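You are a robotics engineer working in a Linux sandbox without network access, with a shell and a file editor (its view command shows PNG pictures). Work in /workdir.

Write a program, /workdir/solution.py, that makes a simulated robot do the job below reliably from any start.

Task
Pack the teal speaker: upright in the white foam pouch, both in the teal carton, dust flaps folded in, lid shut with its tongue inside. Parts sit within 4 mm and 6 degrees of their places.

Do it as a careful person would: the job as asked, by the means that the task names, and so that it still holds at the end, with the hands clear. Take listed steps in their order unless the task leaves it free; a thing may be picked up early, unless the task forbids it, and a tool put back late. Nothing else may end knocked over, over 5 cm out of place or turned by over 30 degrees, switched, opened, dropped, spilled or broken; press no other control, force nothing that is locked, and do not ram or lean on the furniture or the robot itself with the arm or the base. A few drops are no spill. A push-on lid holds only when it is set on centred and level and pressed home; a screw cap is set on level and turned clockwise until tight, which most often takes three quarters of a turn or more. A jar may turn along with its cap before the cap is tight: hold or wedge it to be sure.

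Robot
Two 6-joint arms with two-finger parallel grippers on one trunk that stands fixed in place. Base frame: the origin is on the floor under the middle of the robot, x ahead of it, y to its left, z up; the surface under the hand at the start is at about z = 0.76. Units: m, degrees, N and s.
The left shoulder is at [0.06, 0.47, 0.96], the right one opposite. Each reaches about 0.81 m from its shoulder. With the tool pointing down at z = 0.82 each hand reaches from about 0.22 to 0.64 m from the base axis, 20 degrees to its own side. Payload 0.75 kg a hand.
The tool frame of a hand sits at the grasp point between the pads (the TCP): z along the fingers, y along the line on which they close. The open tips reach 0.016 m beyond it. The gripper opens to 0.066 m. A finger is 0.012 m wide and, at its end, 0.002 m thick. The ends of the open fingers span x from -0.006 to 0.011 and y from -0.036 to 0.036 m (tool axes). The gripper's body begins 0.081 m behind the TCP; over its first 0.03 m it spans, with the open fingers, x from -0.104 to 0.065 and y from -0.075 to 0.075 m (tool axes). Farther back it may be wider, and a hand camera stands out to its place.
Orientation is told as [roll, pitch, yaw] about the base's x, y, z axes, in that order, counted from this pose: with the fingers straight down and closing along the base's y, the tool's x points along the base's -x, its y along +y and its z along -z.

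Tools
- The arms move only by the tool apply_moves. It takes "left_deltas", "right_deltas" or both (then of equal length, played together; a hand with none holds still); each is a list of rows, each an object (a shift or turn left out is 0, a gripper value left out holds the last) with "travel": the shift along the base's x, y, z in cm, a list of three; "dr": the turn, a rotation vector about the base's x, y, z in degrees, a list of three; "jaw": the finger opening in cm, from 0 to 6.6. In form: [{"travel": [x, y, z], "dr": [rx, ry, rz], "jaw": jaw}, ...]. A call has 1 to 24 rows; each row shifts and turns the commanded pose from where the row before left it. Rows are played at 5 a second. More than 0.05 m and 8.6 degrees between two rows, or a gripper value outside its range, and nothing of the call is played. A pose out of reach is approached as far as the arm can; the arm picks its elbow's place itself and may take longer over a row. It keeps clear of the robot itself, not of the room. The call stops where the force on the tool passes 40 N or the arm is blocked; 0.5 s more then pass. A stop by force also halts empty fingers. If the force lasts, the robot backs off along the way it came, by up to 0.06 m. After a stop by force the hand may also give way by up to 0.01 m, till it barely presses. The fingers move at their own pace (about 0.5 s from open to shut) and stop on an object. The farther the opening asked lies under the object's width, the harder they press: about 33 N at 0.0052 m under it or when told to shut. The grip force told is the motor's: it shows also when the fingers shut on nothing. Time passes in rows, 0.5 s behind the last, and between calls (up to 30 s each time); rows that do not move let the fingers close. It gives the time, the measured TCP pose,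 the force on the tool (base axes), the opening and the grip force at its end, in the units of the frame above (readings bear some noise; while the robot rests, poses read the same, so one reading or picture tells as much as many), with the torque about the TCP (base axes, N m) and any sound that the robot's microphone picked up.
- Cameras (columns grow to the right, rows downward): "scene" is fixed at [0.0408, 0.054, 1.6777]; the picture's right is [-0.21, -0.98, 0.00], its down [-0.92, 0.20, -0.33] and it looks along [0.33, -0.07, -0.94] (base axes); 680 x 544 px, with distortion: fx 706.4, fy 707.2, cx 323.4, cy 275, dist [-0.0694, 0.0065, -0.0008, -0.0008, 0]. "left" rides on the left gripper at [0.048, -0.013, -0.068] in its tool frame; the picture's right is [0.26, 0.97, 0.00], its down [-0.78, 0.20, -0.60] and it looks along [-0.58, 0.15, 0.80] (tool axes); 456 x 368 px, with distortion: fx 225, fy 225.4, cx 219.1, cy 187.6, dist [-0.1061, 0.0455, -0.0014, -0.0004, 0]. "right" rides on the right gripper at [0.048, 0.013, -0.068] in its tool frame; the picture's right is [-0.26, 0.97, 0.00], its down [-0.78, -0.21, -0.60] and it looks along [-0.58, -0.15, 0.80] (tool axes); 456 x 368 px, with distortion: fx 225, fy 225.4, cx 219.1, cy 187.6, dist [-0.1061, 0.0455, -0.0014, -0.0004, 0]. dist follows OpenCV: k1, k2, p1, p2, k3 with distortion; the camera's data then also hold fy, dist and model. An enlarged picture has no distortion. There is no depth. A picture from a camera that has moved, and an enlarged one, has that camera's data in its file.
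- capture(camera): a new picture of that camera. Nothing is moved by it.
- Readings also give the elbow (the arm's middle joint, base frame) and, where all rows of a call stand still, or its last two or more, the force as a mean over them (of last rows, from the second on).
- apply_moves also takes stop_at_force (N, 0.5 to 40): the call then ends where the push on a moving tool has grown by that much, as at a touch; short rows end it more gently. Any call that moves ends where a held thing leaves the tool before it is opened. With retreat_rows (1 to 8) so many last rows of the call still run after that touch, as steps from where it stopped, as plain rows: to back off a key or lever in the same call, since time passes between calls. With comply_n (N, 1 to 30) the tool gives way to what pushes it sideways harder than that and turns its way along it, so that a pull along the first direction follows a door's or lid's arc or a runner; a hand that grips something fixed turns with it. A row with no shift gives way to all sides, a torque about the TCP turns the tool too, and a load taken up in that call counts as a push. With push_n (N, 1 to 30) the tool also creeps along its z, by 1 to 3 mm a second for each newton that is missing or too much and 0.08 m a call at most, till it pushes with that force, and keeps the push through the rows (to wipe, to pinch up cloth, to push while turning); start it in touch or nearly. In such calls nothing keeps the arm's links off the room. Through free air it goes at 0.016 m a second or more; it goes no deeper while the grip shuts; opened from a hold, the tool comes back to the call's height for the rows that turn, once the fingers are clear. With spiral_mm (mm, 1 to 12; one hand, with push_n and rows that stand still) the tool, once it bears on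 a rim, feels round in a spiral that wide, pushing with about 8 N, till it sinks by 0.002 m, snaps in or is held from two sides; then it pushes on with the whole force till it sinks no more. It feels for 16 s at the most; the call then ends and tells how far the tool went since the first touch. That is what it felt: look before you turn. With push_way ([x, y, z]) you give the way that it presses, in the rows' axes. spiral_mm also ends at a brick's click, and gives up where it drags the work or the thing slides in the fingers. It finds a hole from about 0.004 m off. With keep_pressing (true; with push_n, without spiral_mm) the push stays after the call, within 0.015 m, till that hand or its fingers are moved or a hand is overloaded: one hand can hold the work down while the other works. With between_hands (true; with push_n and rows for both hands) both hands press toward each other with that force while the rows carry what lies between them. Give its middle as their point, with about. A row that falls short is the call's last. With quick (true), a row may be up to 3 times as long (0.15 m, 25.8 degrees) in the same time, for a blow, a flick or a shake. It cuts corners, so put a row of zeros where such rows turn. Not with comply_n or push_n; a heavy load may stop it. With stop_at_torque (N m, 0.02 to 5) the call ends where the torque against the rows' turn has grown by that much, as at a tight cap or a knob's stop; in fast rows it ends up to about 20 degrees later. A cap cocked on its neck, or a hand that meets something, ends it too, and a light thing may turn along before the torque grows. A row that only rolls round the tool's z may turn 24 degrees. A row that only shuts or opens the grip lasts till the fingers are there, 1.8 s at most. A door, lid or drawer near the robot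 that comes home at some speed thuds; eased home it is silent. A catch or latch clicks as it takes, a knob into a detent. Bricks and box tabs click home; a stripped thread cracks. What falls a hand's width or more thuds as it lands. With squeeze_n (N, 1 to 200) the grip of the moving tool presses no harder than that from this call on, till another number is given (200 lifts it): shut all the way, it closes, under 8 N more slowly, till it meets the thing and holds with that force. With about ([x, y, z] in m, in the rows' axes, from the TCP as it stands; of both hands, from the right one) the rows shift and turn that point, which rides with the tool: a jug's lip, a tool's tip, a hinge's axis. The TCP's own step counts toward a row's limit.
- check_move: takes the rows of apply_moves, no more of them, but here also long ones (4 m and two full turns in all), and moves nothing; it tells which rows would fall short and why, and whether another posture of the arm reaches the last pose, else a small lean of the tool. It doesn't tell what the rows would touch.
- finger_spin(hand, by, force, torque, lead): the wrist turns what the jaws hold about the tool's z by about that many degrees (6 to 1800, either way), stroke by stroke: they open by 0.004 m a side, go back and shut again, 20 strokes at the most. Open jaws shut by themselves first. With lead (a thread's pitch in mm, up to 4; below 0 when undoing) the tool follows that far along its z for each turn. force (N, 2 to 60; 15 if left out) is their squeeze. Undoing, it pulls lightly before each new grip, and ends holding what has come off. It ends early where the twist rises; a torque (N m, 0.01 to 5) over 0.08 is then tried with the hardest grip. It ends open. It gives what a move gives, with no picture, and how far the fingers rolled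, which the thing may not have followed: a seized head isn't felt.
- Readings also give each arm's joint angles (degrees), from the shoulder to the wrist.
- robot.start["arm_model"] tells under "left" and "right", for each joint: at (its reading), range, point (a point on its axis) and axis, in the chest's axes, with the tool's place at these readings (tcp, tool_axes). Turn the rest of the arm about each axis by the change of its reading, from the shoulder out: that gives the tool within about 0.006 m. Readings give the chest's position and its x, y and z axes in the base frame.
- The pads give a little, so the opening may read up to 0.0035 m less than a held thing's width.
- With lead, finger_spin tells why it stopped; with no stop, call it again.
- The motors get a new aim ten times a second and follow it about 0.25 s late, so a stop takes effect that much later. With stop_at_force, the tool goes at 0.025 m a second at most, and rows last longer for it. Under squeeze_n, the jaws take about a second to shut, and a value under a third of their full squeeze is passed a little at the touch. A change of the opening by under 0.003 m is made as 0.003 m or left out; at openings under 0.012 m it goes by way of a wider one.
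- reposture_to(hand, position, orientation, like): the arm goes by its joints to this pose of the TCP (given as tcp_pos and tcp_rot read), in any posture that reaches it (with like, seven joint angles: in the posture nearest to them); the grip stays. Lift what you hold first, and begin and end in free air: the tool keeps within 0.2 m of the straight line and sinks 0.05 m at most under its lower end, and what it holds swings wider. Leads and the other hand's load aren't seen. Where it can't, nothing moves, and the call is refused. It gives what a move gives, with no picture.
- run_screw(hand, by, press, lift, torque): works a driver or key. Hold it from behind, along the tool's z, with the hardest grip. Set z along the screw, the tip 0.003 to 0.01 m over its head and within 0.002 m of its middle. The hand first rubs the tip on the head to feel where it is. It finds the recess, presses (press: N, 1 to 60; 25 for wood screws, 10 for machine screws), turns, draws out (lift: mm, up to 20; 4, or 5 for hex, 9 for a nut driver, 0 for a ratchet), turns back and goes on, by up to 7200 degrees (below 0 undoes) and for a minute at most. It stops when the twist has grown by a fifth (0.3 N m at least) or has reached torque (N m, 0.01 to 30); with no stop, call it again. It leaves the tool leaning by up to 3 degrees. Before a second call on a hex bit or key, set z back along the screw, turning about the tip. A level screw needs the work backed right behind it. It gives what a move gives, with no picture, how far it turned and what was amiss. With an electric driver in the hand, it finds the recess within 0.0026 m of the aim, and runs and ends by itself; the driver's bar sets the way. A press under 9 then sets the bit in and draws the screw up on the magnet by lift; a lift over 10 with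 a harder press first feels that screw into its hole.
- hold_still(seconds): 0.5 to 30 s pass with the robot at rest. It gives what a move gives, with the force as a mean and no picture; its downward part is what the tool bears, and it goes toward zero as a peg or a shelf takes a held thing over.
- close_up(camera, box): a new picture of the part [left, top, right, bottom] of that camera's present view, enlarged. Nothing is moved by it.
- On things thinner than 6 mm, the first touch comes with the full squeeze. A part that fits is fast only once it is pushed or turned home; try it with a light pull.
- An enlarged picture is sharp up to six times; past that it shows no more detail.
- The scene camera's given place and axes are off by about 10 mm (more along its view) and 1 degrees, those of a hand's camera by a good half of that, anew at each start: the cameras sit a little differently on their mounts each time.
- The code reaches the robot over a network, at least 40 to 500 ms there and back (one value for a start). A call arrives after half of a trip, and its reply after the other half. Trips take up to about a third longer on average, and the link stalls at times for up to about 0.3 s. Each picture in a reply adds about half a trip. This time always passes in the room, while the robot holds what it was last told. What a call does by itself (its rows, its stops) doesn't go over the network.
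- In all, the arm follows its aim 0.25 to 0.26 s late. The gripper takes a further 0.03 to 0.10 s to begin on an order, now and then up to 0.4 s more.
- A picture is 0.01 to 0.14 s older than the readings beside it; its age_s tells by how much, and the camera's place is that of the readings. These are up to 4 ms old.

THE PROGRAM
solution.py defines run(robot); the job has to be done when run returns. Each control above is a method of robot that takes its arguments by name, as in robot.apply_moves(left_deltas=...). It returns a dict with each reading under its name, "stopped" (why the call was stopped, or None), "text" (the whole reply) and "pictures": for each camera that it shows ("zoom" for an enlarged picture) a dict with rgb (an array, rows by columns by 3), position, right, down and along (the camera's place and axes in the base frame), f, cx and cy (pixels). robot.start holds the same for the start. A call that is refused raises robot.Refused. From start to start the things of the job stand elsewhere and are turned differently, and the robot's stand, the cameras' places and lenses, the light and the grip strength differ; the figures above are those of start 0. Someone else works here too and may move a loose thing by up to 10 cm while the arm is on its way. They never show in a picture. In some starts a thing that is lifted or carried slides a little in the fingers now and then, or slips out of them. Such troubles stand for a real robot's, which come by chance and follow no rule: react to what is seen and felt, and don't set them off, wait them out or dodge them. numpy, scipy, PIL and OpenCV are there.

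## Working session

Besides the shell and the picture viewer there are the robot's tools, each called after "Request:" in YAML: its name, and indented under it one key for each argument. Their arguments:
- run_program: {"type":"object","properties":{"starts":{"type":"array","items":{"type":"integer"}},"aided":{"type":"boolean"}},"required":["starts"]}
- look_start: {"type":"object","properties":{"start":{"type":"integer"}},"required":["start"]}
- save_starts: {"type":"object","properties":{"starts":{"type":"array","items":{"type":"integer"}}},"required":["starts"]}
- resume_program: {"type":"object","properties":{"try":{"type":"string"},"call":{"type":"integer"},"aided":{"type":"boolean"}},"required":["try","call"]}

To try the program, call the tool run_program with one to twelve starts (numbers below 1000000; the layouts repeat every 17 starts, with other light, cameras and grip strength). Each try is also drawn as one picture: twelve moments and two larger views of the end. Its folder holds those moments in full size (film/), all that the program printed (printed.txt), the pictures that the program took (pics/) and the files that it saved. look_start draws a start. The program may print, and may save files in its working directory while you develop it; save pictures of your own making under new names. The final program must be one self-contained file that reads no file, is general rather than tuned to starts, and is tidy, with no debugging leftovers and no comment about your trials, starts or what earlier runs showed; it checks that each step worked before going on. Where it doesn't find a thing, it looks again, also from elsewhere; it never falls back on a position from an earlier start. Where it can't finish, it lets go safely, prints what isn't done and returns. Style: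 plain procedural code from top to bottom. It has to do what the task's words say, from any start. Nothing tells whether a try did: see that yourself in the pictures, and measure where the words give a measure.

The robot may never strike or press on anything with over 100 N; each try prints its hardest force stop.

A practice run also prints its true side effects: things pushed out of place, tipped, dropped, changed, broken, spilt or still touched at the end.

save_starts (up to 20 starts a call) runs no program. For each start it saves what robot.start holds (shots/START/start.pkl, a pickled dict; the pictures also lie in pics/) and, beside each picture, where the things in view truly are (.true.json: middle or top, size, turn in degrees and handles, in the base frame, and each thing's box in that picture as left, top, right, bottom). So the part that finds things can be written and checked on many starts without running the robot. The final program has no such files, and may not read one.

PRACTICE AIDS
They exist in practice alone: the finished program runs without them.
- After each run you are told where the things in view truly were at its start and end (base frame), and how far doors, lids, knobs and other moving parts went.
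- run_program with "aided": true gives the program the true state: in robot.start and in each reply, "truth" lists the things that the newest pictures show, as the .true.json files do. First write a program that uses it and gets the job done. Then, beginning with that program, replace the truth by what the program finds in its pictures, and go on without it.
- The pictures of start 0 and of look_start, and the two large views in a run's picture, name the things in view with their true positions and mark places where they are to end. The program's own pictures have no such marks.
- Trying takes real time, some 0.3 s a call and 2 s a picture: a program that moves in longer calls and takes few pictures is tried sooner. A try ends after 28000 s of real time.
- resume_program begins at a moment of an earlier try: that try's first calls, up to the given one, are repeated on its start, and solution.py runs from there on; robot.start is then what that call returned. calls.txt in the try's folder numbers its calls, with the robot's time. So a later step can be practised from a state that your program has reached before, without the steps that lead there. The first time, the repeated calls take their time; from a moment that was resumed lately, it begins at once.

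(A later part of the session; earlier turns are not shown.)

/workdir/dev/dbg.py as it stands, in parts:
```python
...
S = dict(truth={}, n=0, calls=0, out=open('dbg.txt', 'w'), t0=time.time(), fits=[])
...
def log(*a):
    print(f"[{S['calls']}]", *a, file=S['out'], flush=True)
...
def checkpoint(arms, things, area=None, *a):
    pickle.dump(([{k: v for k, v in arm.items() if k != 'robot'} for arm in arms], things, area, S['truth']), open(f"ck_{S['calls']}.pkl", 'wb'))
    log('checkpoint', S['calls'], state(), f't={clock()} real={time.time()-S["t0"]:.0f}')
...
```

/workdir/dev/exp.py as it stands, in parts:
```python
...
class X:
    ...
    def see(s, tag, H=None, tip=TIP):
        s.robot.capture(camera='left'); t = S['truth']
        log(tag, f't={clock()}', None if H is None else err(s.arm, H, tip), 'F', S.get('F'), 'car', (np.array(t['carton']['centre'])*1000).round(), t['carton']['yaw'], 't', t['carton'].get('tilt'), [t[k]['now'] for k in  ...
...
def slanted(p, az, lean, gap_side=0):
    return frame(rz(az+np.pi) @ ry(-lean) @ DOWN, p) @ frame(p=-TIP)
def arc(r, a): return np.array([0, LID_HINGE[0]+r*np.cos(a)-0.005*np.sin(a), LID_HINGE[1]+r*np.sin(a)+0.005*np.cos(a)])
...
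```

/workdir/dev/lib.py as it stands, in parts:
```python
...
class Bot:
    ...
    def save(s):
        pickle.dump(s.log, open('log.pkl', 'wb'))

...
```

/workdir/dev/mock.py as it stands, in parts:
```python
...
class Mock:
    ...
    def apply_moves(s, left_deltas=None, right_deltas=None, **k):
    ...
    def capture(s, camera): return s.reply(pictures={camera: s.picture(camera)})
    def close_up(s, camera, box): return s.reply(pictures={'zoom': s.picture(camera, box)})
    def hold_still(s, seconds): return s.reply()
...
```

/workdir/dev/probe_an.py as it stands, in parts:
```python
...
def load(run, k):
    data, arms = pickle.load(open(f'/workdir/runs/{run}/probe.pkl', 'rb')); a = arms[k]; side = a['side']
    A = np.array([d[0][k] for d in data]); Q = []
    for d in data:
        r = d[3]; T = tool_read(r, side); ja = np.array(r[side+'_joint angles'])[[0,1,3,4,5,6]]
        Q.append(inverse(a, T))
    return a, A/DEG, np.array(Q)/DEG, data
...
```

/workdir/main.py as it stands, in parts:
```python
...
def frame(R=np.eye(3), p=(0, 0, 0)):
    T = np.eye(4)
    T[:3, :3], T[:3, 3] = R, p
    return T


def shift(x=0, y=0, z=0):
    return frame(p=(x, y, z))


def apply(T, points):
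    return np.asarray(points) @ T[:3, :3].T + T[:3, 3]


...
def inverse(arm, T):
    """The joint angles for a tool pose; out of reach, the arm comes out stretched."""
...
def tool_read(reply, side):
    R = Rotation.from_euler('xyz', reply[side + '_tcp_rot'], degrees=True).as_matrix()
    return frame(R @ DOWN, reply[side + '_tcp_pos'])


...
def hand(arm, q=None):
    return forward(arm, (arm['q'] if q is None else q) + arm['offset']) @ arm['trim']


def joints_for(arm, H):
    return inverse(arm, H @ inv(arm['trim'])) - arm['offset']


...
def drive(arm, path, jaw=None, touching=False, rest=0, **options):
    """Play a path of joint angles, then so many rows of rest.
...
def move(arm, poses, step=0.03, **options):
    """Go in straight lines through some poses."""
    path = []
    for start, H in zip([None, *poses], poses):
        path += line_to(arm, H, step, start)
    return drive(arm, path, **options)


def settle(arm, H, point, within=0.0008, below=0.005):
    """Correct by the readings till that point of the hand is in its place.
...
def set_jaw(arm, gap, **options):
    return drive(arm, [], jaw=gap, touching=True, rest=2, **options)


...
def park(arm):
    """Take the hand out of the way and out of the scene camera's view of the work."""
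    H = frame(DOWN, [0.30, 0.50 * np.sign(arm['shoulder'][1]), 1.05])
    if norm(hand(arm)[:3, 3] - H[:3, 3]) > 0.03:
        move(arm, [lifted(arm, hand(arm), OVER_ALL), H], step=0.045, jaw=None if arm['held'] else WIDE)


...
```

```bash
cd /workdir
cat >> dev/exp.py <<'E'
def nudge(arm, d, rows=1, **k):
    r = arm['robot'].apply_moves(**{arm['side']+'_deltas': [dict(travel=(np.array(d)*100/rows).tolist())]*rows+[{}]}, **k)
    arm['aim'] = shift(*d) @ arm['aim']; arm['q'] = inverse(arm, tool_read(r, arm['side'])); S['F'] = r[arm['side']+'_force']
    return r
def now(k): return S['truth'][k]['now']
def peek(robot, cam='left'):
    robot.capture(camera=cam); return now('lid'), now('tongue')
E
cat > solution.py <<'E'
import sys; sys.path.insert(0, '/workdir/dev')
from exp import *
def run(robot):
    x = X(robot, '020_start5', 215); L, R = x.arms; robot = x.robot
    CL, CR = pickle.load(open('/workdir/runs/020_start5/poses.pkl', 'rb'))
    push = lambda a, r=0.052: CR @ slanted(arc(r, a*DEG), -90*DEG, 60*DEG)
    def go(a, b): drive(R, [joints_for(R, push(u)) for u in np.linspace(a, b, int(abs(a-b)/4)+2)[1:]], touching=True)
    def steps(tag, arm, d, done, n=20):
        o = []
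        for _ in range(n):
            nudge(arm, d(*peek.last) if callable(d) else d); peek.last = peek(robot); o.append('%.1f/%.1f' % peek.last)
            if done(*peek.last): break
        log(tag, *o)
    peek.last = peek(robot)
    steps('unfold', R, lambda a, t: [0, 0, -0.004 if a > 11 else -0.0015 if a > 5 else -0.0008], lambda a, t: t <= 56)
    robot.hold_still(seconds=3); x.see('held')
    go(4, 36); x.see('free'); go(36, 21); x.see('at 21')
    tuck = lambda y, z: CL @ slanted([0, y+0.005+0.0025, z-0.0043], 90*DEG, 60*DEG)
    z = 0.1275
    move(L, [tuck(0.060, z)], step=0.01); settle(L, tuck(0.060, z), TIP, below=0.002, within=0.002)
    move(L, [tuck(0.042, z)], step=0.005); x.see('before', tuck(0.042, z))
    steps('tuck', L, lambda a, t: [0, -0.002 if t < 82 else -0.0008, 0], lambda a, t: t >= 96)
    log('left at', (apply(inv(CL) @ hand(L), TIP)*1000).round(1))
    steps('lower', R, lambda a, t: [0, 0.0003, -0.0015], lambda a, t: a <= 10.5, 10)
    nudge(L, [0, 0.025, 0], 3); x.see('away')
    steps('shut', R, [0, 0, -0.003], lambda a, t: a <= 0, 8)
    nudge(R, [0, 0, -0.005]); x.see('pressed')
    steps('release', R, [0, 0, 0.004], lambda a, t: a > 16, 12)
    move(R, [shift(z=0.05) @ hand(R)]); x.see('end')
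    robot.hold_still(seconds=20); x.see('later')
    checkpoint(x.arms, x.things)
E
```

```text
(no output)
```

Request:
resume_program:
  try: "020_start5"
  call: 215
  aided: true

```text
start 5: the program ran to its end; ended at 565 s after 138 calls; force stops 0; side effects: none; picture: runs/027_start5/film.png
truly, at the start (base frame, m): teal carton middle [0.398, 0.143, 0.819], turned 32.0 degrees; white foam pouch middle [0.481, -0.149, 0.805], turned -92.0 degrees; teal speaker middle [0.348, -0.042, 0.808], turned 95.0 degrees; left teal dust flap middle [0.456, 0.177, 0.889], turned to 132.0 degrees (shut 0.0, open 90.0); right teal dust flap middle [0.342, 0.106, 0.889], turned to 132.0 degrees (shut 0.0, open 90.0); tongue of the teal carton middle [0.44, 0.076, 0.926], turned to 100.0 degrees (shut 90.0, open 0.0); teal carton lid middle [0.429, 0.093, 0.899], turned to 140.1 degrees (shut 0.0, open 90.0); power key middle [0.612, -0.064, 0.846], slid to -0.0 (shut 0.0, open 0.002); volume knob middle [0.613, -0.037, 0.85], turned to 60.0 degrees (shut 0.0, open 120.0); volume knob middle [0.615, -0.157, 0.85], turned to 60.0 degrees (shut 0.0, open 120.0); volume knob middle [0.604, 0.083, 0.85], turned to 60.0 degrees (shut 0.0, open 120.0); carrying strap middle [0.605, -0.106, 0.809], turned to -0.0 degrees (shut 0.0, open 180.0); power key middle [0.617, -0.184, 0.846], slid to -0.0 (shut 0.0, open 0.002); portable speaker middle [0.61, -0.061, 0.802], turned -96.0 degrees; right dust flap middle [0.671, 0.268, 0.894], turned to 90.0 degrees (shut 0.0, open 90.0); power key middle [0.607, 0.056, 0.846], slid to -0.0 (shut 0.0, open 0.002)
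truly, at the end (base frame, m): teal carton middle [0.367, 0.075, 0.819], turned 2.0 degrees; tongue of the teal carton middle [0.365, 0.11, 0.902], turned to 27.6 degrees (shut 90.0, open 0.0); teal carton lid middle [0.367, 0.071, 0.89], turned to 21.8 degrees (shut 0.0, open 90.0); right teal dust flap middle [0.328, 0.071, 0.877], turned to 3.8 degrees (shut 0.0, open 90.0); left teal dust flap middle [0.405, 0.075, 0.877], turned to 3.8 degrees (shut 0.0, open 90.0); volume knob middle [0.604, 0.083, 0.85], turned to 60.0 degrees (shut 0.0, open 120.0); power key middle [0.607, 0.056, 0.846], slid to -0.0 (shut 0.0, open 0.002); portable speaker middle [0.605, 0.059, 0.802], turned -86.0 degrees; carrying strap middle [0.608, 0.014, 0.809], turned to -0.0 degrees (shut 0.0, open 180.0); left dust flap middle [0.673, 0.156, 0.894], turned to 90.0 degrees (shut 0.0, open 90.0); volume knob middle [0.613, -0.037, 0.85], turned to 60.0 degrees (shut 0.0, open 120.0); power key middle [0.612, -0.064, 0.846], slid to -0.0 (shut 0.0, open 0.002); speaker carton middle [0.671, 0.212, 0.819], turned 91.0 degrees; portable speaker middle [0.61, -0.061, 0.802], turned -96.0 degrees; right dust flap middle [0.671, 0.268, 0.894], turned to 90.0 degrees (shut 0.0, open 90.0); carton lid middle [0.705, 0.213, 0.911], turned to 90.0 degrees (shut 0.0, open 90.0)
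truly, parts that move: left teal dust flap turns from 0 (shut) to 90 (open) degrees: 132 at the start, 1.5 to 132 on the way, 3.8 at the end; right teal dust flap turns from 0 (shut) to 90 (open) degrees: 132 at the start, 0.7 to 132 on the way, 3.8 at the end; tongue of the teal carton turns from 90 (shut) to 0 (open) degrees: 100 at the start, 19.5 to 100 on the way, 27.6 at the end; teal carton lid turns from 0 (shut) to 90 (open) degrees: 140.1 at the start, 0.7 to 140.1 on the way, 21.8 at the end; power key slides from 0 (shut) to 2 (open) mm: -0 at the start, -0 to -0 on the way, -0 at the end; volume knob turns from 0 (shut) to 120 (open) degrees: 60 at the start, 60 to 60 on the way, 60 at the end; volume knob turns from 0 (shut) to 120 (open) degrees: 60 at the start, 60 to 60 on the way, 60 at the end; volume knob turns from 0 (shut) to 120 (open) degrees: 60 at the start, 60 to 60 on the way, 60 at the end
```

```bash
cd /workdir; cat runs/027_start5/dbg.txt | sed -e 's/None//g' | cut -c1-300
```

```text
[236] unfold 13.1/82.0 10.8/80.7 11.0/80.6 8.8/76.6 6.9/71.5 5.0/63.9 5.2/64.6 4.8/62.7 3.8/56.4 2.7/47.5
[238] held t=431.9  F [-0.5, -1.2, 3.1] car [362. 106. 819.] 1.0 t 0 [2.2, 0.8, 1.6, 33.1]
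[239]   ! apply_moves  heard: thud
[240] free t=435.2  F [-0.5, -1.2, 3.1] car [362. 106. 819.] 1.0 t 0 [3.9, 3.9, 22.5, 30.6]
[242] at 21 t=437.6  F [-0.5, -1.2, 3.1] car [362. 106. 819.] 1.0 t 0 [3.4, 3.4, 19.1, 30.6]
[243]   settle [-0.6  0.7 -1.6] turn [ 0.3  0.3 -0.2]
[245] before t=441.7 [-1.2  0.5 -1.2] F [-0.5, -1.2, 3.1] car [362. 106. 819.] 1.0 t 0 [3.3, 3.3, 18.5, 30.8]
[285] tuck 18.7/32.7 18.9/38.4 19.1/44.0 19.5/50.5 19.9/55.6 20.4/64.5 20.9/69.5 21.2/74.0 21.1/76.4 21.1/76.7 21.1/76.6 21.1/76.9 21.1/77.2 21.1/77.2 21.1/77.5 21.1/77.5 21.1/77.6 21.1/77.7 21.1/77.9 21.1/78.2
[285] left at [  9.7  24.9 115.9]
[305] lower 21.1/77.8 21.1/77.6 21.1/77.3 21.1/77.3 21.0/77.6 21.0/77.8 20.9/77.9 20.5/77.6 20.3/77.1 19.6/76.0
[307] away t=501.1  F [5.9, -4.5, -3.9] car [368.  77. 819.] 2.0 t 0 [1.8, 1.8, 8.1, 27.7]
[323] shut 5.7/27.8 3.3/27.8 1.3/27.9 1.2/26.4 1.1/24.1 0.9/22.5 0.9/21.4 0.8/20.7
[325] pressed t=518.1  F [-1.4, -2.6, 10.2] car [368.  77. 819.] 2.0 t 0 [1.5, 0.7, 0.7, 19.6]
[349] release 0.7/19.5 0.8/20.2 0.8/20.7 0.9/21.4 0.9/22.1 1.0/22.7 1.0/23.6 1.1/24.7 1.2/26.1 1.3/26.9 4.4/27.0 6.1/27.2
[351] end t=542.9  F [0.4, 1.6, -4.4] car [367.  75. 819.] 2.0 t 0 [3.8, 3.8, 21.8, 27.6]
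[353] later t=564.3  F [0.4, 1.6, -4.4] car [367.  75. 819.] 2.0 t 0 [3.8, 3.8, 21.8, 27.6]
[353] checkpoint 353 car [367, 75, 819] 2.0 t0 f+ 3.8 f- 3.8 lid 21.8 pou [359, 106, 809] -1.0 t0 spe [358, 106, 816] -2.0 t0 tongue 27.6 t=564.3 real=562
```

```bash
cd /workdir && ls runs/027_start5/pics | grep png | tr '\n' ' '; python3 - <<'E'
from PIL import Image
fs=['245','251','257','263','285','305']
ims=[Image.open(f'/workdir/runs/027_start5/pics/{f}_left.png').crop((60,60,380,300)).resize((640,480),Image.LANCZOS) for f in fs]
W=Image.new('RGB',(1920,960))
for i,im in enumerate(ims): W.paste(im,(640*(i%3),480*(i//3)))
W.resize((1500,750)).save('/tmp/m.png')
E
```

```text
257_left.png 258_left.png 260_left.png 262_left.png 264_left.png 266_left.png 268_left.png 270_left.png 272_left.png 274_left.png 276_left.png 278_left.png 281_left.png 283_left.png 285_left.png 288_left.png 290_left.png 292_left.png 294_left.png 296_left.png 298_left.png 300_left.png 303_left.png 305_left.png 307_left.png 309_left.png 311_left.png 313_left.png 315_left.png 317_left.png 319_left.png 321_left.png 323_left.png 325_left.png 327_left.png 330_left.png 332_left.png 334_left.png 336_left.png 338_left.png 340_left.png 342_left.png 344_left.png 346_left.png 348_left.png 350_left.png 352_left.png 354_left.png 356_left.png 359_left.png 361_left.png 363_left.png 365_left.png 367_left.png 369_left.png 371_left.png 373_left.png 375_left.png 377_left.png 379_left.png 381_left.png 383_left.png 385_left.png 388_left.png 390_left.png 392_left.png 394_left.png 396_left.png 398_left.png 401_left.png Traceback (most recent call last):
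  File "<stdin>", line 3, in <module>
    fp = builtins.open(filename, "rb")
FileNotFoundError: [Errno 2] No such file or directory: '/workdir/runs/027_start5/pics/245_left.png'
```

View /tmp/m.png

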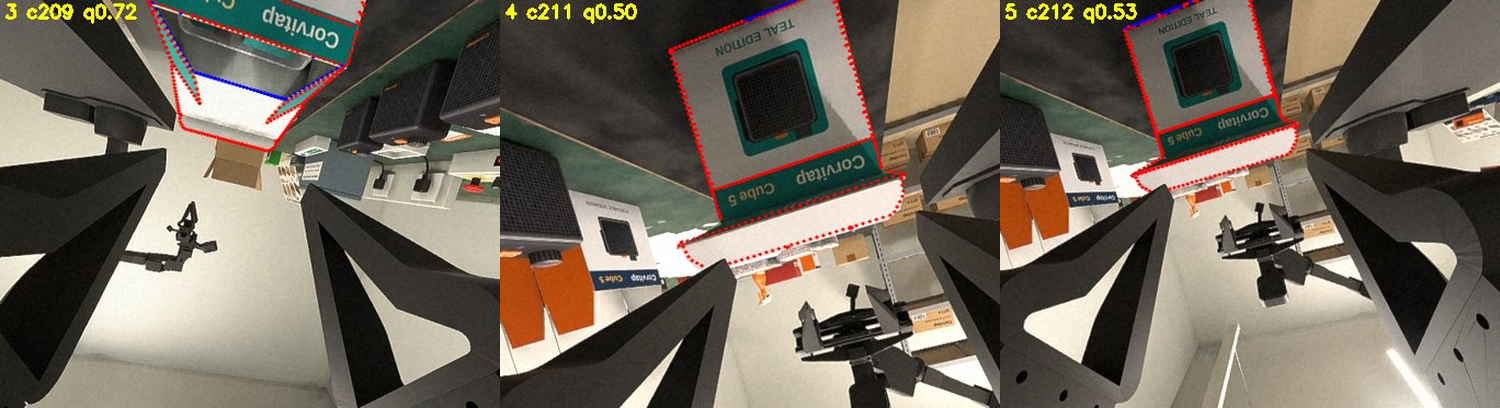

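```bash
cd /workdir && grep -n "" runs/027_start5/calls.txt | sed -n '244,250p;284,287p' | cut -c1-150; python3 - <<'E'
from PIL import Image
fs=['288','294','300','307','327','348']
ims=[Image.open(f'/workdir/runs/027_start5/pics/{f}_left.png').rotate(180).crop((70,90,400,320)).resize((660,460),Image.LANCZOS) for f in fs]
W=Image.new('RGB',(1980,920))
for i,im in enumerate(ims): W.paste(im,(660*(i%3),460*(i//3)))
W.resize((1500,697)).save('/tmp/m.png')
E
```

```text
244:244 441.7 s apply_moves
245:245 442.1 s capture
246:246 443.6 s apply_moves
247:247 444.1 s capture
248:248 445.5 s apply_moves
249:249 446.0 s capture
250:250 447.5 s apply_moves
284:284 479.8 s apply_moves
285:285 480.2 s capture
286:286 481.7 s apply_moves
287:287 482.1 s capture
```

View /tmp/m.png

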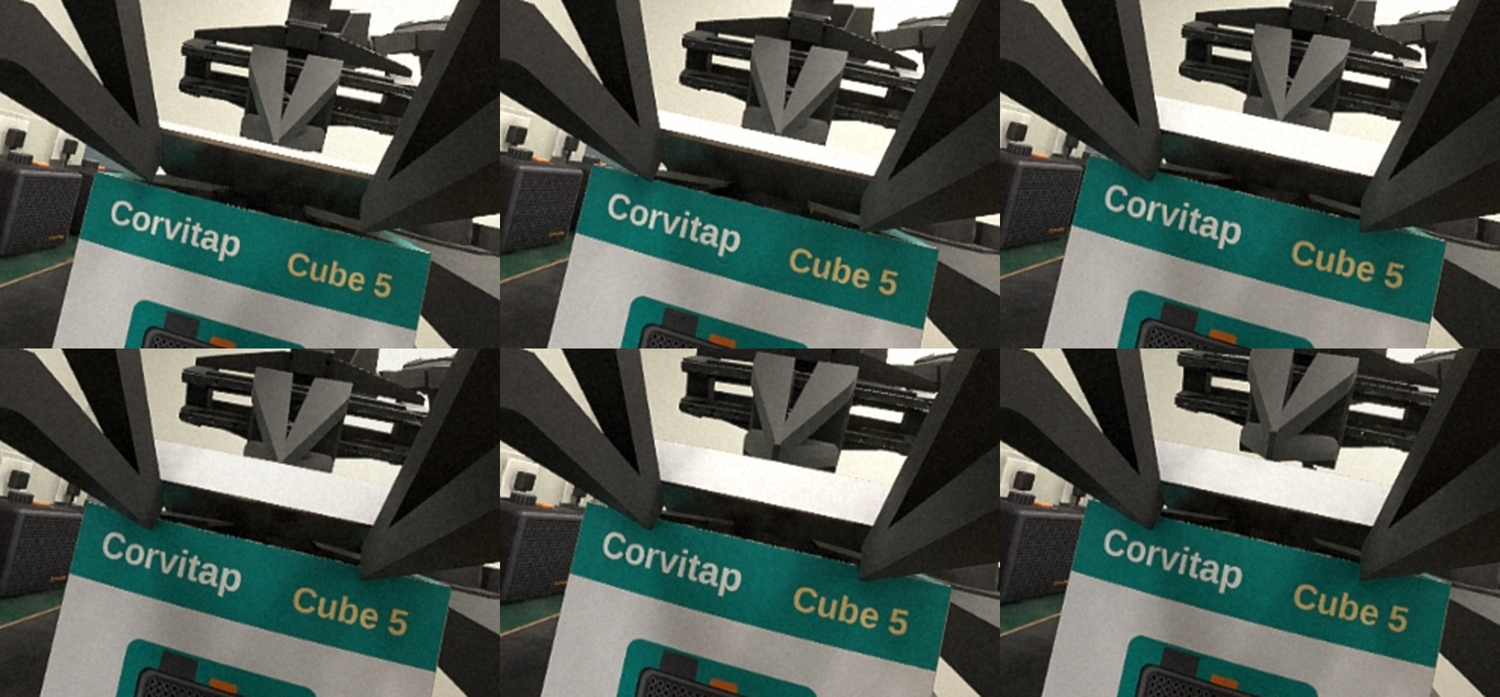

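```bash
cd /workdir
cat > solution.py <<'E'
import sys; sys.path.insert(0, '/workdir/dev')
from exp import *
def run(robot):
    x = X(robot, '020_start5', 215); L, R = x.arms; robot = x.robot
    CL, CR = pickle.load(open('/workdir/runs/020_start5/poses.pkl', 'rb'))
    push = lambda a, r=0.052: CR @ slanted(arc(r, a*DEG), -90*DEG, 60*DEG)
    tip = lambda: apply(inv(CL) @ hand(L), TIP)
    def go(a, b): drive(R, [joints_for(R, push(u)) for u in np.linspace(a, b, int(abs(a-b)/4)+2)[1:]], touching=True)
    def steps(tag, arm, d, done, n=20):
        o = []
        for _ in range(n):
            nudge(arm, d(*peek.last) if callable(d) else d); peek.last = peek(robot)
            o.append('%.1f/%.1f' % peek.last + ('(%.1f,%.1f)' % tuple(tip()[1:]*1000) if arm is L else ''))
            if done(*peek.last): break
        log(tag, *o)
    go(20, 9); peek.last = peek(robot)
    steps('unfold', R, lambda a, t: [0, 0, -0.001], lambda a, t: t <= 58)
    nudge(R, [0, 0, 0.035], 3); x.see('free'); go(36, 19.5); x.see('at 19')
    tuck = lambda y, z: CL @ slanted([0, y, z], 90*DEG, 60*DEG)
    z = 0.1265
    move(L, [tuck(0.068, z+0.003)], step=0.01); settle(L, tuck(0.068, z+0.003), TIP, below=0.002, within=0.002)
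    move(L, [tuck(0.050, z+0.002)], step=0.005); x.see('before', tuck(0.050, z))
    peek.last = peek(robot)
    steps('tuck', L, lambda a, t: [0, -0.002 if t < 80 else -0.0008, np.clip(0.6*(z-tip()[2]), 0, 0.002)], lambda a, t: t >= 96 or tip()[1] < 0.034)
    steps('lower', R, lambda a, t: [0, 0.0003, -0.0015], lambda a, t: a <= 11, 8)
    nudge(L, [0, 0.025, 0], 3); x.see('away')
    steps('shut', R, [0, 0, -0.003], lambda a, t: a <= 0, 6)
    nudge(R, [0, 0, -0.005]); x.see('pressed')
    steps('release', R, [0, 0, 0.006], lambda a, t: a > 16, 8)
    move(R, [shift(z=0.05) @ hand(R)]); x.see('end')
    robot.hold_still(seconds=20); x.see('later')
    checkpoint(x.arms, x.things)
E
```

```text
(no output)
```

Request:
resume_program:
  try: "020_start5"
  call: 215
  aided: true

```text
start 5: the program ran to its end; ended at 503 s after 76 calls; force stops 0; side effects: none; picture: runs/028_start5/film.png
truly, at the start (base frame, m): teal carton middle [0.398, 0.143, 0.819], turned 32.0 degrees; white foam pouch middle [0.481, -0.149, 0.805], turned -92.0 degrees; teal speaker middle [0.348, -0.042, 0.808], turned 95.0 degrees; left teal dust flap middle [0.456, 0.177, 0.889], turned to 132.0 degrees (shut 0.0, open 90.0); right teal dust flap middle [0.342, 0.106, 0.889], turned to 132.0 degrees (shut 0.0, open 90.0); tongue of the teal carton middle [0.44, 0.076, 0.926], turned to 100.0 degrees (shut 90.0, open 0.0); teal carton lid middle [0.429, 0.093, 0.899], turned to 140.1 degrees (shut 0.0, open 90.0); power key middle [0.612, -0.064, 0.846], slid to -0.0 (shut 0.0, open 0.002); volume knob middle [0.613, -0.037, 0.85], turned to 60.0 degrees (shut 0.0, open 120.0); volume knob middle [0.615, -0.157, 0.85], turned to 60.0 degrees (shut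 0.0, open 120.0); volume knob middle [0.604, 0.083, 0.85], turned to 60.0 degrees (shut 0.0, open 120.0); carrying strap middle [0.605, -0.106, 0.809], turned to -0.0 degrees (shut 0.0, open 180.0); power key middle [0.617, -0.184, 0.846], slid to -0.0 (shut 0.0, open 0.002); portable speaker middle [0.61, -0.061, 0.802], turned -96.0 degrees; right dust flap middle [0.671, 0.268, 0.894], turned to 90.0 degrees (shut 0.0, open 90.0); power key middle [0.607, 0.056, 0.846], slid to -0.0 (shut 0.0, open 0.002)
truly, at the end (base frame, m): teal carton middle [0.363, 0.105, 0.819], turned 0.0 degrees; tongue of the teal carton middle [0.363, 0.14, 0.901], turned to 25.3 degrees (shut 90.0, open 0.0); teal carton lid middle [0.363, 0.101, 0.89], turned to 20.9 degrees (shut 0.0, open 90.0); right teal dust flap middle [0.325, 0.103, 0.877], turned to 3.7 degrees (shut 0.0, open 90.0); left teal dust flap middle [0.402, 0.103, 0.877], turned to 3.7 degrees (shut 0.0, open 90.0); volume knob middle [0.604, 0.083, 0.85], turned to 60.0 degrees (shut 0.0, open 120.0); power key middle [0.607, 0.056, 0.846], slid to -0.0 (shut 0.0, open 0.002); portable speaker middle [0.605, 0.059, 0.802], turned -86.0 degrees; carrying strap middle [0.608, 0.014, 0.809], turned to -0.0 degrees (shut 0.0, open 180.0); left dust flap middle [0.673, 0.156, 0.894], turned to 90.0 degrees (shut 0.0, open 90.0); volume knob middle [0.613, -0.037, 0.85], turned to 60.0 degrees (shut 0.0, open 120.0); right dust flap middle [0.671, 0.268, 0.894], turned to 90.0 degrees (shut 0.0, open 90.0); speaker carton middle [0.671, 0.212, 0.819], turned 91.0 degrees; power key middle [0.612, -0.064, 0.846], slid to -0.0 (shut 0.0, open 0.002); carton lid middle [0.705, 0.213, 0.911], turned to 90.0 degrees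 (shut 0.0, open 90.0); portable speaker middle [0.61, -0.061, 0.802], turned -96.0 degrees
truly, parts that move: left teal dust flap turns from 0 (shut) to 90 (open) degrees: 132 at the start, 1.5 to 132 on the way, 3.7 at the end; right teal dust flap turns from 0 (shut) to 90 (open) degrees: 132 at the start, 0.6 to 132 on the way, 3.7 at the end; tongue of the teal carton turns from 90 (shut) to 0 (open) degrees: 100 at the start, 0.4 to 100 on the way, 25.3 at the end; teal carton lid turns from 0 (shut) to 90 (open) degrees: 140.1 at the start, -0 to 140.1 on the way, 20.9 at the end; power key slides from 0 (shut) to 2 (open) mm: -0 at the start, -0 to -0 on the way, -0 at the end; volume knob turns from 0 (shut) to 120 (open) degrees: 60 at the start, 60 to 60 on the way, 60 at the end; volume knob turns from 0 (shut) to 120 (open) degrees: 60 at the start, 60 to 60 on the way, 60 at the end; volume knob turns from 0 (shut) to 120 (open) degrees: 60 at the start, 60 to 60 on the way, 60 at the end
```

```bash
cd /workdir; cat runs/028_start5/dbg.txt | sed -e 's/None//g' | cut -c1-600
```

```text
[225] unfold 5.0/63.9 5.7/67.1 5.0/63.8 3.7/56.0
[227] free t=420.0  F [0.3, 0.2, -5.3] car [362. 106. 819.] 1.0 t 0 [3.5, 3.5, 20.1, 53.9]
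[229] at 19 t=422.5  F [0.3, 0.2, -5.3] car [362. 106. 819.] 1.0 t 0 [3.0, 3.0, 16.4, 54.0]
[230]   settle [-0.4 -0.1 -1.8] turn [0.4 0.3 0. ]
[232] before t=426.7 [-0.9 -0.2  1. ] F [0.3, 0.2, -5.3] car [362. 106. 819.] 1.0 t 0 [3.0, 3.0, 16.7, 54.3]
[253] tuck 16.8/54.4(48.3,127.6) 16.8/60.8(46.6,127.2) 16.8/68.4(44.5,126.2) 16.8/73.7(42.7,126.5) 16.0/82.3(40.9,126.4) 12.9/73.0(40.1,126.3) 12.6/73.5(38.2,127.2) 12.1/73.4(36.4,127.1) 11.5/73.3(34.8,126.9) 11.0/73.2(33.5,127.0)
[255] lower 11.0/73.2
[257] away t=450.2  F [5.3, -2.8, -4.8] car [363. 105. 819.] 0.0 t 0 [2.9, 2.9, 15.9, 65.0]
[269] shut 16.2/64.9 14.6/64.8 11.9/64.7 7.9/64.6 5.0/63.4 1.6/32.5
[270]   ! apply_moves  heard: thud
[271] pressed t=463.6  F [1.1, 0.1, 4.9] car [363. 105. 819.] 0.0 t 0 [1.8, 0.6, -0.0, 0.5]
[287] release -0.0/0.5 -0.0/0.4 -0.0/0.4 0.1/1.7 3.5/18.2 9.9/18.3 13.4/23.3 20.9/25.3
[289] end t=481.1  F [-0.6, -1.0, -4.4] car [363. 105. 819.] 0.0 t 0 [3.7, 3.7, 20.9, 25.3]
[291] later t=502.6  F [-0.6, -1.0, -4.4] car [363. 105. 819.] 0.0 t 0 [3.7, 3.7, 20.9, 25.3]
[291] checkpoint 291 car [363, 105, 819] 0.0 t0 f+ 3.7 f- 3.7 lid 20.9 pou [359, 106, 809] -1.0 t0 spe [358, 106, 816] -2.0 t0 tongue 25.3 t=502.6 real=390
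```

```bash
cd /workdir
cat > solution.py <<'E'
import sys; sys.path.insert(0, '/workdir/dev')
from exp import *
def run(robot):
    x = X(robot, '020_start5', 215); L, R = x.arms; robot = x.robot
    CL, CR = pickle.load(open('/workdir/runs/020_start5/poses.pkl', 'rb'))
    push = lambda a, r=0.052: CR @ slanted(arc(r, a*DEG), -90*DEG, 60*DEG)
    def go(a, b): drive(R, [joints_for(R, push(u)) for u in np.linspace(a, b, int(abs(a-b)/4)+2)[1:]], touching=True)
    def front():
        return min((apply(inv(CL) @ hand(L), TIP + [0, s*L['gap']/2, 0]) for s in (1, -1)), key=lambda p: -p[1])
    def steps(tag, arm, d, done, n=20):
        o = []
        for _ in range(n):
            nudge(arm, d(*peek.last) if callable(d) else d); peek.last = peek(robot)
            o.append('%.1f/%.1f' % peek.last + ('(%.1f,%.1f)' % tuple(front()[1:]*1000) if arm is L else ''))
            if done(*peek.last): break
        log(tag, *o)
    go(20, 9); peek.last = peek(robot)
    steps('unfold', R, lambda a, t: [0, 0, -0.001], lambda a, t: t <= 58)
    nudge(R, [0, -0.02, 0.06], 3); x.see('free'); park(R)
    lean = 12*DEG
    def shoe(y, z, gap=0.030):
        return min((CL @ frame(rx(-lean) @ f[:3, :3] @ DOWN, [0, y-gap/2*np.cos(lean), z+gap/2*np.sin(lean)]) @ frame(p=-TIP) for f in FLIPS), key=lambda H: abs(joints_for(L, H)[5]))
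    move(L, [shift(y=0.02, z=0.08) @ hand(L), shoe(0.036, 0.18)], jaw=0.060); x.see('above')
    move(L, [shoe(0.034, 0.140)], step=0.012); settle(L, shoe(0.034, 0.140), TIP, below=0.002)
    move(L, [shoe(0.033, 0.1255)], step=0.006); x.see('before', shoe(0.033, 0.1255))
    gap = 0.046
    for _ in range(6):
        set_jaw(L, gap); a, t = peek(robot); f = front()
        log('gap %.1f' % (L['gap']*1000), a, t, (f*1000).round(1))
        if t >= 95.5: break
        gap -= max(0.0031, min(0.008, 2*0.0145*(98-t)*DEG*0.8))
    peek.last = a, t
    steps('down', L, [0, 0, -0.002], lambda a, t: a <= 10.5, 8)
    robot.close_up(camera='left', box=[90, 40, 400, 290])
    nudge(L, [0, 0.010, 0], 2); x.see('forward')
    steps('shut', L, [0, 0.001, -0.003], lambda a, t: a <= 0, 6)
    steps('release', L, [0, 0, 0.006], lambda a, t: a > 16, 6)
    move(L, [shift(z=0.05) @ hand(L)]); x.see('end')
    robot.hold_still(seconds=20); x.see('later')
    checkpoint(x.arms, x.things)
E
```

```text
(no output)
```

Request:
resume_program:
  try: "020_start5"
  call: 215
  aided: true

```text
start 5: the program crashed; ended at 479 s after 59 calls; force stops 0; side effects: none; picture: runs/029_start5/film.png
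truly, at the start (base frame, m): teal carton middle [0.398, 0.143, 0.819], turned 32.0 degrees; white foam pouch middle [0.481, -0.149, 0.805], turned -92.0 degrees; teal speaker middle [0.348, -0.042, 0.808], turned 95.0 degrees; left teal dust flap middle [0.456, 0.177, 0.889], turned to 132.0 degrees (shut 0.0, open 90.0); right teal dust flap middle [0.342, 0.106, 0.889], turned to 132.0 degrees (shut 0.0, open 90.0); tongue of the teal carton middle [0.44, 0.076, 0.926], turned to 100.0 degrees (shut 90.0, open 0.0); teal carton lid middle [0.429, 0.093, 0.899], turned to 140.1 degrees (shut 0.0, open 90.0); power key middle [0.612, -0.064, 0.846], slid to -0.0 (shut 0.0, open 0.002); volume knob middle [0.613, -0.037, 0.85], turned to 60.0 degrees (shut 0.0, open 120.0); volume knob middle [0.615, -0.157, 0.85], turned to 60.0 degrees (shut 0.0, open 120.0); volume knob middle [0.604, 0.083, 0.85], turned to 60.0 degrees (shut 0.0, open 120.0); carrying strap middle [0.605, -0.106, 0.809], turned to -0.0 degrees (shut 0.0, open 180.0); power key middle [0.617, -0.184, 0.846], slid to -0.0 (shut 0.0, open 0.002); portable speaker middle [0.61, -0.061, 0.802], turned -96.0 degrees; right dust flap middle [0.671, 0.268, 0.894], turned to 90.0 degrees (shut 0.0, open 90.0); power key middle [0.607, 0.056, 0.846], slid to -0.0 (shut 0.0, open 0.002)
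truly, at the end (base frame, m): teal carton middle [0.364, 0.108, 0.819], turned 1.0 degrees; white foam pouch middle [0.361, 0.107, 0.809], turned -1.0 degrees; tongue of the teal carton middle [0.364, 0.122, 0.927], turned to 74.5 degrees (shut 90.0, open 0.0); teal carton lid middle [0.364, 0.094, 0.904], turned to 51.2 degrees (shut 0.0, open 90.0); left teal dust flap middle [0.403, 0.107, 0.879], turned to 10.1 degrees (shut 0.0, open 90.0); right teal dust flap middle [0.325, 0.105, 0.879], turned to 10.1 degrees (shut 0.0, open 90.0); volume knob middle [0.604, 0.083, 0.85], turned to 60.0 degrees (shut 0.0, open 120.0); power key middle [0.607, 0.056, 0.846], slid to -0.0 (shut 0.0, open 0.002); portable speaker middle [0.605, 0.059, 0.802], turned -86.0 degrees; carrying strap middle [0.608, 0.014, 0.809], turned to -0.0 degrees (shut 0.0, open 180.0); check scale tare button middle [0.324, -0.435, 0.779], slid to -0.0 (shut 0.0, open 0.002); volume knob middle [0.613, -0.037, 0.85], turned to 60.0 degrees (shut 0.0, open 120.0); left dust flap middle [0.673, 0.156, 0.894], turned to 90.0 degrees (shut 0.0, open 90.0); power key middle [0.612, -0.064, 0.846], slid to -0.0 (shut 0.0, open 0.002); portable speaker middle [0.61, -0.061, 0.802], turned -96.0 degrees; check scale middle [0.41, -0.38, 0.769], turned -90.0 degrees
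truly, parts that move: left teal dust flap turns from 0 (shut) to 90 (open) degrees: 132 at the start, 1.5 to 132 on the way, 10.1 at the end; right teal dust flap turns from 0 (shut) to 90 (open) degrees: 132 at the start, 1.1 to 132 on the way, 10.1 at the end; tongue of the teal carton turns from 90 (shut) to 0 (open) degrees: 100 at the start, 56 to 110 on the way, 74.5 at the end; teal carton lid turns from 0 (shut) to 90 (open) degrees: 140.1 at the start, 3.7 to 140.1 on the way, 51.2 at the end; power key slides from 0 (shut) to 2 (open) mm: -0 at the start, -0 to -0 on the way, -0 at the end; volume knob turns from 0 (shut) to 120 (open) degrees: 60 at the start, 60 to 60 on the way, 60 at the end; volume knob turns from 0 (shut) to 120 (open) degrees: 60 at the start, 60 to 60 on the way, 60 at the end; volume knob turns from 0 (shut) to 120 (open) degrees: 60 at the start, 60 to 60 on the way, 60 at the end
Traceback (most recent call last):
  File "solution.py", line 38, in run
    move(L, [shift(z=0.05) @ hand(L)]); x.see('end')
    ~~~~^^^^^^^^^^^^^^^^^^^^^^^^^^^^^^
  File "/workdir/main.py", line 497, in move
    return drive(arm, path, **options)
  File "/workdir/dev/dbg.py", line 49, in g
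    try: r = f(*a, **k)
             ~^^^^^^^^^
  File "/workdir/main.py", line 465, in drive
    raise Trouble('the %s arm was stopped: %s' % (side, reply['stopped']))
main.Trouble: the left arm was stopped: stopped in row 4 (left hand): the held thing left the tool; the commanded pose is now the measured one
```

```bash
cd /workdir; cat runs/029_start5/dbg.txt | sed -e 's/None//g' | cut -c1-600
```

```text
[225] unfold 5.0/63.9 5.7/67.1 5.0/63.8 3.7/56.0
[227] free t=420.0  F [6.8, 9.9, -4.0] car [362. 106. 819.] 1.0 t 0 [4.4, 4.4, 25.6, 65.9]
[231] above t=432.9  F [6.8, 9.9, -4.0] car [362. 106. 819.] 1.0 t 0 [4.4, 4.4, 25.6, 65.9]
[232]   settle [ 0.5 -0.2 -0.9] turn [ 0.6 -0.1 -0.2]
[234] before t=437.5 [-0.9 -0.5  0.2] F [6.8, 9.9, -4.0] car [362. 106. 819.] 1.0 t 0 [4.4, 4.4, 25.6, 65.9]
[235]   jaw 0.046 {} 0.0456 0.1
[236] gap 45.6 22.7 65.9 [ -1.9  41.1 121.8]
[237]   jaw 0.038 {} 0.04 3.6
[238] gap 40.0 24.6 80.3 [ -1.9  36.2 123.3]
[239]   ! apply_moves  heard: thud
[239]   jaw 0.030832979959610485 {} 0.0325 4.1
[240] gap 32.5 30.8 108.8 [ -1.6  27.3 127.4]
[256] down 31.0/110.0(27.1,127.4) 30.7/110.0(27.0,127.1) 29.5/110.0(26.7,126.2) 29.1/110.0(26.2,125.9) 28.1/110.0(25.4,125.4) 27.8/110.0(25.0,125.3) 27.2/110.0(24.5,125.1) 26.4/110.0(23.5,124.5)
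[259] forward t=462.1  F [3.8, -6.1, 14.2] car [363. 106. 819.] 1.0 t 0 [4.7, 4.7, 27.5, 108.9]
[271] shut 26.9/107.8(27.8,123.4) 26.4/106.9(28.0,122.9) 26.0/106.3(28.1,122.6) 25.0/107.6(27.0,122.1) 23.9/105.6(26.6,121.1) 22.8/104.5(25.9,120.7)
[273] release 24.6/106.5(28.2,121.3)
[274]   ! apply_moves stopped in row 4 (left hand): the held thing left the tool; the commanded pose is now the measured one heard: thud | stopped in row 4 (left hand): the held thing left the tool; the commanded pose is now the measured one
[274] FAIL drive the left arm was stopped: stopped in row 4 (left hand): the held thing left the tool; the commanded pose is now the measured one fit -1 
```

```bash
cd /workdir
cat > solution.py <<'E'
import sys; sys.path.insert(0, '/workdir/dev')
from exp import *
def run(robot):
    x = X(robot, '020_start5', 215); L, R = x.arms; robot = x.robot
    CL, CR = pickle.load(open('/workdir/runs/020_start5/poses.pkl', 'rb'))
    push = lambda a, r=0.046: CR @ slanted(arc(r, a*DEG), -90*DEG, 60*DEG)
    def go(a, b, r=0.046): drive(R, [joints_for(R, push(u, r)) for u in np.linspace(a, b, int(abs(a-b)/4)+2)[1:]], touching=True)
    front = lambda: apply(inv(CL) @ hand(L), TIP)
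    def tongue(a, t): return np.array([-34+66.7*np.cos(a*DEG)+16*np.sin((a+90-t)*DEG)+0.75, 118+66.7*np.sin(a*DEG)-16*np.cos((a+90-t)*DEG)])
    def steps(tag, arm, d, done, n=20):
        o = []
        for _ in range(n):
            nudge(arm, d(*peek.last) if callable(d) else d); peek.last = peek(robot)
            o.append('%.1f/%.1f' % peek.last + '[%.1f,%.1f]' % tuple(tongue(*peek.last)) + ('(%.1f,%.1f)' % tuple(front()[1:]*1000) if arm is L else ''))
            if done(*peek.last): break
        log(tag, *o)
    go(20, 9, 0.052); peek.last = peek(robot)
    steps('unfold', R, lambda a, t: [0, 0, -0.001], lambda a, t: t <= 58)
    nudge(R, [0, -0.02, 0.04], 3); x.see('free'); go(50, 50)
    lean = 32*DEG
    def shoe(y, z):
        return min((CL @ frame(rx(-lean) @ f[:3, :3] @ DOWN, [0, y, z]) @ frame(p=-TIP) for f in FLIPS), key=lambda H: abs(joints_for(L, H)[5]))
    ty, tz = tongue(*peek(robot))/1000
    move(L, [shift(y=0.03, z=0.03) @ hand(L), shoe(0.07, 0.15)], jaw=0.0, squeeze_n=3); x.see('above')
    move(L, [shoe(ty+0.018, tz+0.004)], step=0.012); settle(L, shoe(ty+0.018, tz+0.004), TIP, below=0.002, within=0.002)
    move(L, [shoe(ty+0.006, tz-0.003)], step=0.005); x.see('before', shoe(ty+0.006, tz-0.003)); peek.last = peek(robot)
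    def step(a, t):
        dy = np.clip((32.6-tongue(a, t)[0])*0.7, -2, 0)/1000
        return [0, dy, np.clip((0.1215-front()[2])*0.6, -0.0015, 0.001)]
    steps('in', L, step, lambda a, t: tongue(a, t)[0] < 33.1 and front()[2] < 0.1235, 14)
    go(50, peek.last[0]+5); peek.last = peek(robot); log('right near', peek.last)
    steps('down', R, [0, 0.0005, -0.0018], lambda a, t: a <= 10.5, 12)
    nudge(L, [0, 0.02, 0.015], 3); x.see('away')
    steps('shut', R, [0, 0, -0.003], lambda a, t: a <= 0, 6)
    steps('release', R, [0, 0, 0.007], lambda a, t: a > 16, 5)
    nudge(R, [0, -0.02, 0.04], 3); x.see('end')
    robot.hold_still(seconds=20); x.see('later')
    checkpoint(x.arms, x.things)
E
```

```text
(no output)
```

Request:
resume_program:
  try: "020_start5"
  call: 215
  aided: true

```text
start 5: the program ran to its end; ended at 516 s after 85 calls; force stops 0; side effects: none; picture: runs/030_start5/film.png
truly, at the start (base frame, m): teal carton middle [0.398, 0.143, 0.819], turned 32.0 degrees; white foam pouch middle [0.481, -0.149, 0.805], turned -92.0 degrees; teal speaker middle [0.348, -0.042, 0.808], turned 95.0 degrees; left teal dust flap middle [0.456, 0.177, 0.889], turned to 132.0 degrees (shut 0.0, open 90.0); right teal dust flap middle [0.342, 0.106, 0.889], turned to 132.0 degrees (shut 0.0, open 90.0); tongue of the teal carton middle [0.44, 0.076, 0.926], turned to 100.0 degrees (shut 90.0, open 0.0); teal carton lid middle [0.429, 0.093, 0.899], turned to 140.1 degrees (shut 0.0, open 90.0); power key middle [0.612, -0.064, 0.846], slid to -0.0 (shut 0.0, open 0.002); volume knob middle [0.613, -0.037, 0.85], turned to 60.0 degrees (shut 0.0, open 120.0); volume knob middle [0.615, -0.157, 0.85], turned to 60.0 degrees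 (shut 0.0, open 120.0); volume knob middle [0.604, 0.083, 0.85], turned to 60.0 degrees (shut 0.0, open 120.0); carrying strap middle [0.605, -0.106, 0.809], turned to -0.0 degrees (shut 0.0, open 180.0); power key middle [0.617, -0.184, 0.846], slid to -0.0 (shut 0.0, open 0.002); portable speaker middle [0.61, -0.061, 0.802], turned -96.0 degrees; right dust flap middle [0.671, 0.268, 0.894], turned to 90.0 degrees (shut 0.0, open 90.0); power key middle [0.607, 0.056, 0.846], slid to -0.0 (shut 0.0, open 0.002)
truly, at the end (base frame, m): teal carton middle [0.362, 0.106, 0.819], turned 1.0 degrees; tongue of the teal carton middle [0.362, 0.139, 0.87], turned to 87.8 degrees (shut 90.0, open 0.0); teal carton lid middle [0.362, 0.105, 0.878], turned to 0.0 degrees (shut 0.0, open 90.0); right teal dust flap middle [0.324, 0.104, 0.877], turned to 0.6 degrees (shut 0.0, open 90.0); volume knob middle [0.604, 0.083, 0.85], turned to 60.0 degrees (shut 0.0, open 120.0); power key middle [0.607, 0.056, 0.846], slid to -0.0 (shut 0.0, open 0.002); portable speaker middle [0.605, 0.059, 0.802], turned -86.0 degrees; carrying strap middle [0.608, 0.014, 0.809], turned to -0.0 degrees (shut 0.0, open 180.0); volume knob middle [0.613, -0.037, 0.85], turned to 60.0 degrees (shut 0.0, open 120.0); left dust flap middle [0.673, 0.156, 0.894], turned to 90.0 degrees (shut 0.0, open 90.0); power key middle [0.612, -0.064, 0.846], slid to -0.0 (shut 0.0, open 0.002); right dust flap middle [0.671, 0.268, 0.894], turned to 90.0 degrees (shut 0.0, open 90.0); speaker carton middle [0.671, 0.212, 0.819], turned 91.0 degrees; portable speaker middle [0.61, -0.061, 0.802], turned -96.0 degrees; carton lid middle [0.705, 0.213, 0.911], turned to 90.0 degrees (shut 0.0, open 90.0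); tuck flap middle [0.703, 0.213, 0.952], turned to 12.0 degrees (shut 90.0, open 0.0)
truly, parts that move: left teal dust flap turns from 0 (shut) to 90 (open) degrees: 132 at the start, 1.5 to 132 on the way, 4.4 at the end; right teal dust flap turns from 0 (shut) to 90 (open) degrees: 132 at the start, 0.6 to 132 on the way, 0.6 at the end; tongue of the teal carton turns from 90 (shut) to 0 (open) degrees: 100 at the start, 56 to 110 on the way, 87.8 at the end; teal carton lid turns from 0 (shut) to 90 (open) degrees: 140.1 at the start, -0 to 140.1 on the way, 0 at the end; power key slides from 0 (shut) to 2 (open) mm: -0 at the start, -0 to -0 on the way, -0 at the end; volume knob turns from 0 (shut) to 120 (open) degrees: 60 at the start, 60 to 60 on the way, 60 at the end; volume knob turns from 0 (shut) to 120 (open) degrees: 60 at the start, 60 to 60 on the way, 60 at the end; volume knob turns from 0 (shut) to 120 (open) degrees: 60 at the start, 60 to 60 on the way, 60 at the end
```

```bash
cd /workdir; cat runs/030_start5/dbg.txt | sed -e 's/None//g' | cut -c1-700
```

```text
[225] unfold 5.0/63.9[41.5,110.1] 5.7/67.1[40.8,110.6] 5.0/63.8[41.5,110.1] 3.7/56.0[43.1,109.6]
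[227] free t=420.0  F [6.8, 10.0, -4.5] car [362. 106. 819.] 1.0 t 0 [4.4, 4.4, 25.5, 62.5]
[232] above t=429.1  F [6.8, 10.0, -4.5] car [362. 106. 819.] 1.0 t 0 [4.4, 4.4, 25.5, 62.5]
[233]   settle [-0.6 -0.2  0.9] turn [0. 0. 0.]
[235] before t=433.1 [0.5 0.1 0.6] F [6.8, 10.0, -4.5] car [362. 106. 819.] 1.0 t 0 [4.4, 4.4, 25.5, 62.5]
[245]   ! apply_moves  heard: thud
[258] in 25.5/62.5[39.7,137.1](43.6,133.0) 25.8/65.0[39.2,136.9](42.1,131.2) 27.1/74.2[37.0,136.7](40.0,129.8) 28.3/85.8[34.1,136.1](37.0,129.1) 28.1/90.7[33.0,135.2](35.7,126.8) 28.2/93.3[32.3,135.0](35.1,126.3) 28.1/94.8[31.9,134.7](34.6,125.6) 28.1/96.6[31.5,134.5](34.1,124.4) 28.0/97.6[31.2,134.3](33.7,124.0) 28.2/99.0[30.8,134.4](33.3,123.7) 27.2/100.1[30.8,133.2](33.1,121.9)
[260] right near (27.0, 100.1)
[280] down 26.9/100.1[30.9,132.9] 26.7/100.1[30.9,132.6] 25.1/102.5[30.6,130.7] 23.8/104.2[30.4,129.1] 19.9/108.6[29.8,124.7] 18.1/110.0[29.6,122.7] 17.5/110.0[29.7,122.1] 16.9/110.0[29.7,121.4] 15.8/110.0[29.8,120.2] 8.2/110.0[29.5,111.9]
[282] away t=478.3  F [5.4, -4.9, -2.7] car [362. 106. 819.] 1.0 t 0 [4.4, 1.7, 7.9, 93.5]
[285]   ! apply_moves  heard: thud, thud
[286] shut 3.7/91.1[34.0,106.3] -0.0/87.8[34.1,102.0]
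[296] release -0.0/87.8[34.1,102.0] -0.0/87.8[34.1,102.0] 0.0/87.8[34.1,102.0] 0.0/87.8[34.1,102.0] 0.0/87.8[34.1,102.0]
[298] end t=493.7  F [6.3, 8.3, -3.1] car [362. 106. 819.] 1.0 t 0 [4.4, 0.6, 0.0, 87.8]
[300] later t=515.2  F [6.3, 8.3, -3.1] car [362. 106. 819.] 1.0 t 0 [4.4, 0.6, 0.0, 87.8]
[300] checkpoint 300 car [362, 106, 819] 1.0 t0 f+ 4.4 f- 0.6 lid 0.0 pou [359, 106, 809] -1.0 t0 spe [358, 106, 816] -2.0 t0 tongue 87.8 t=515.2 real=383
```

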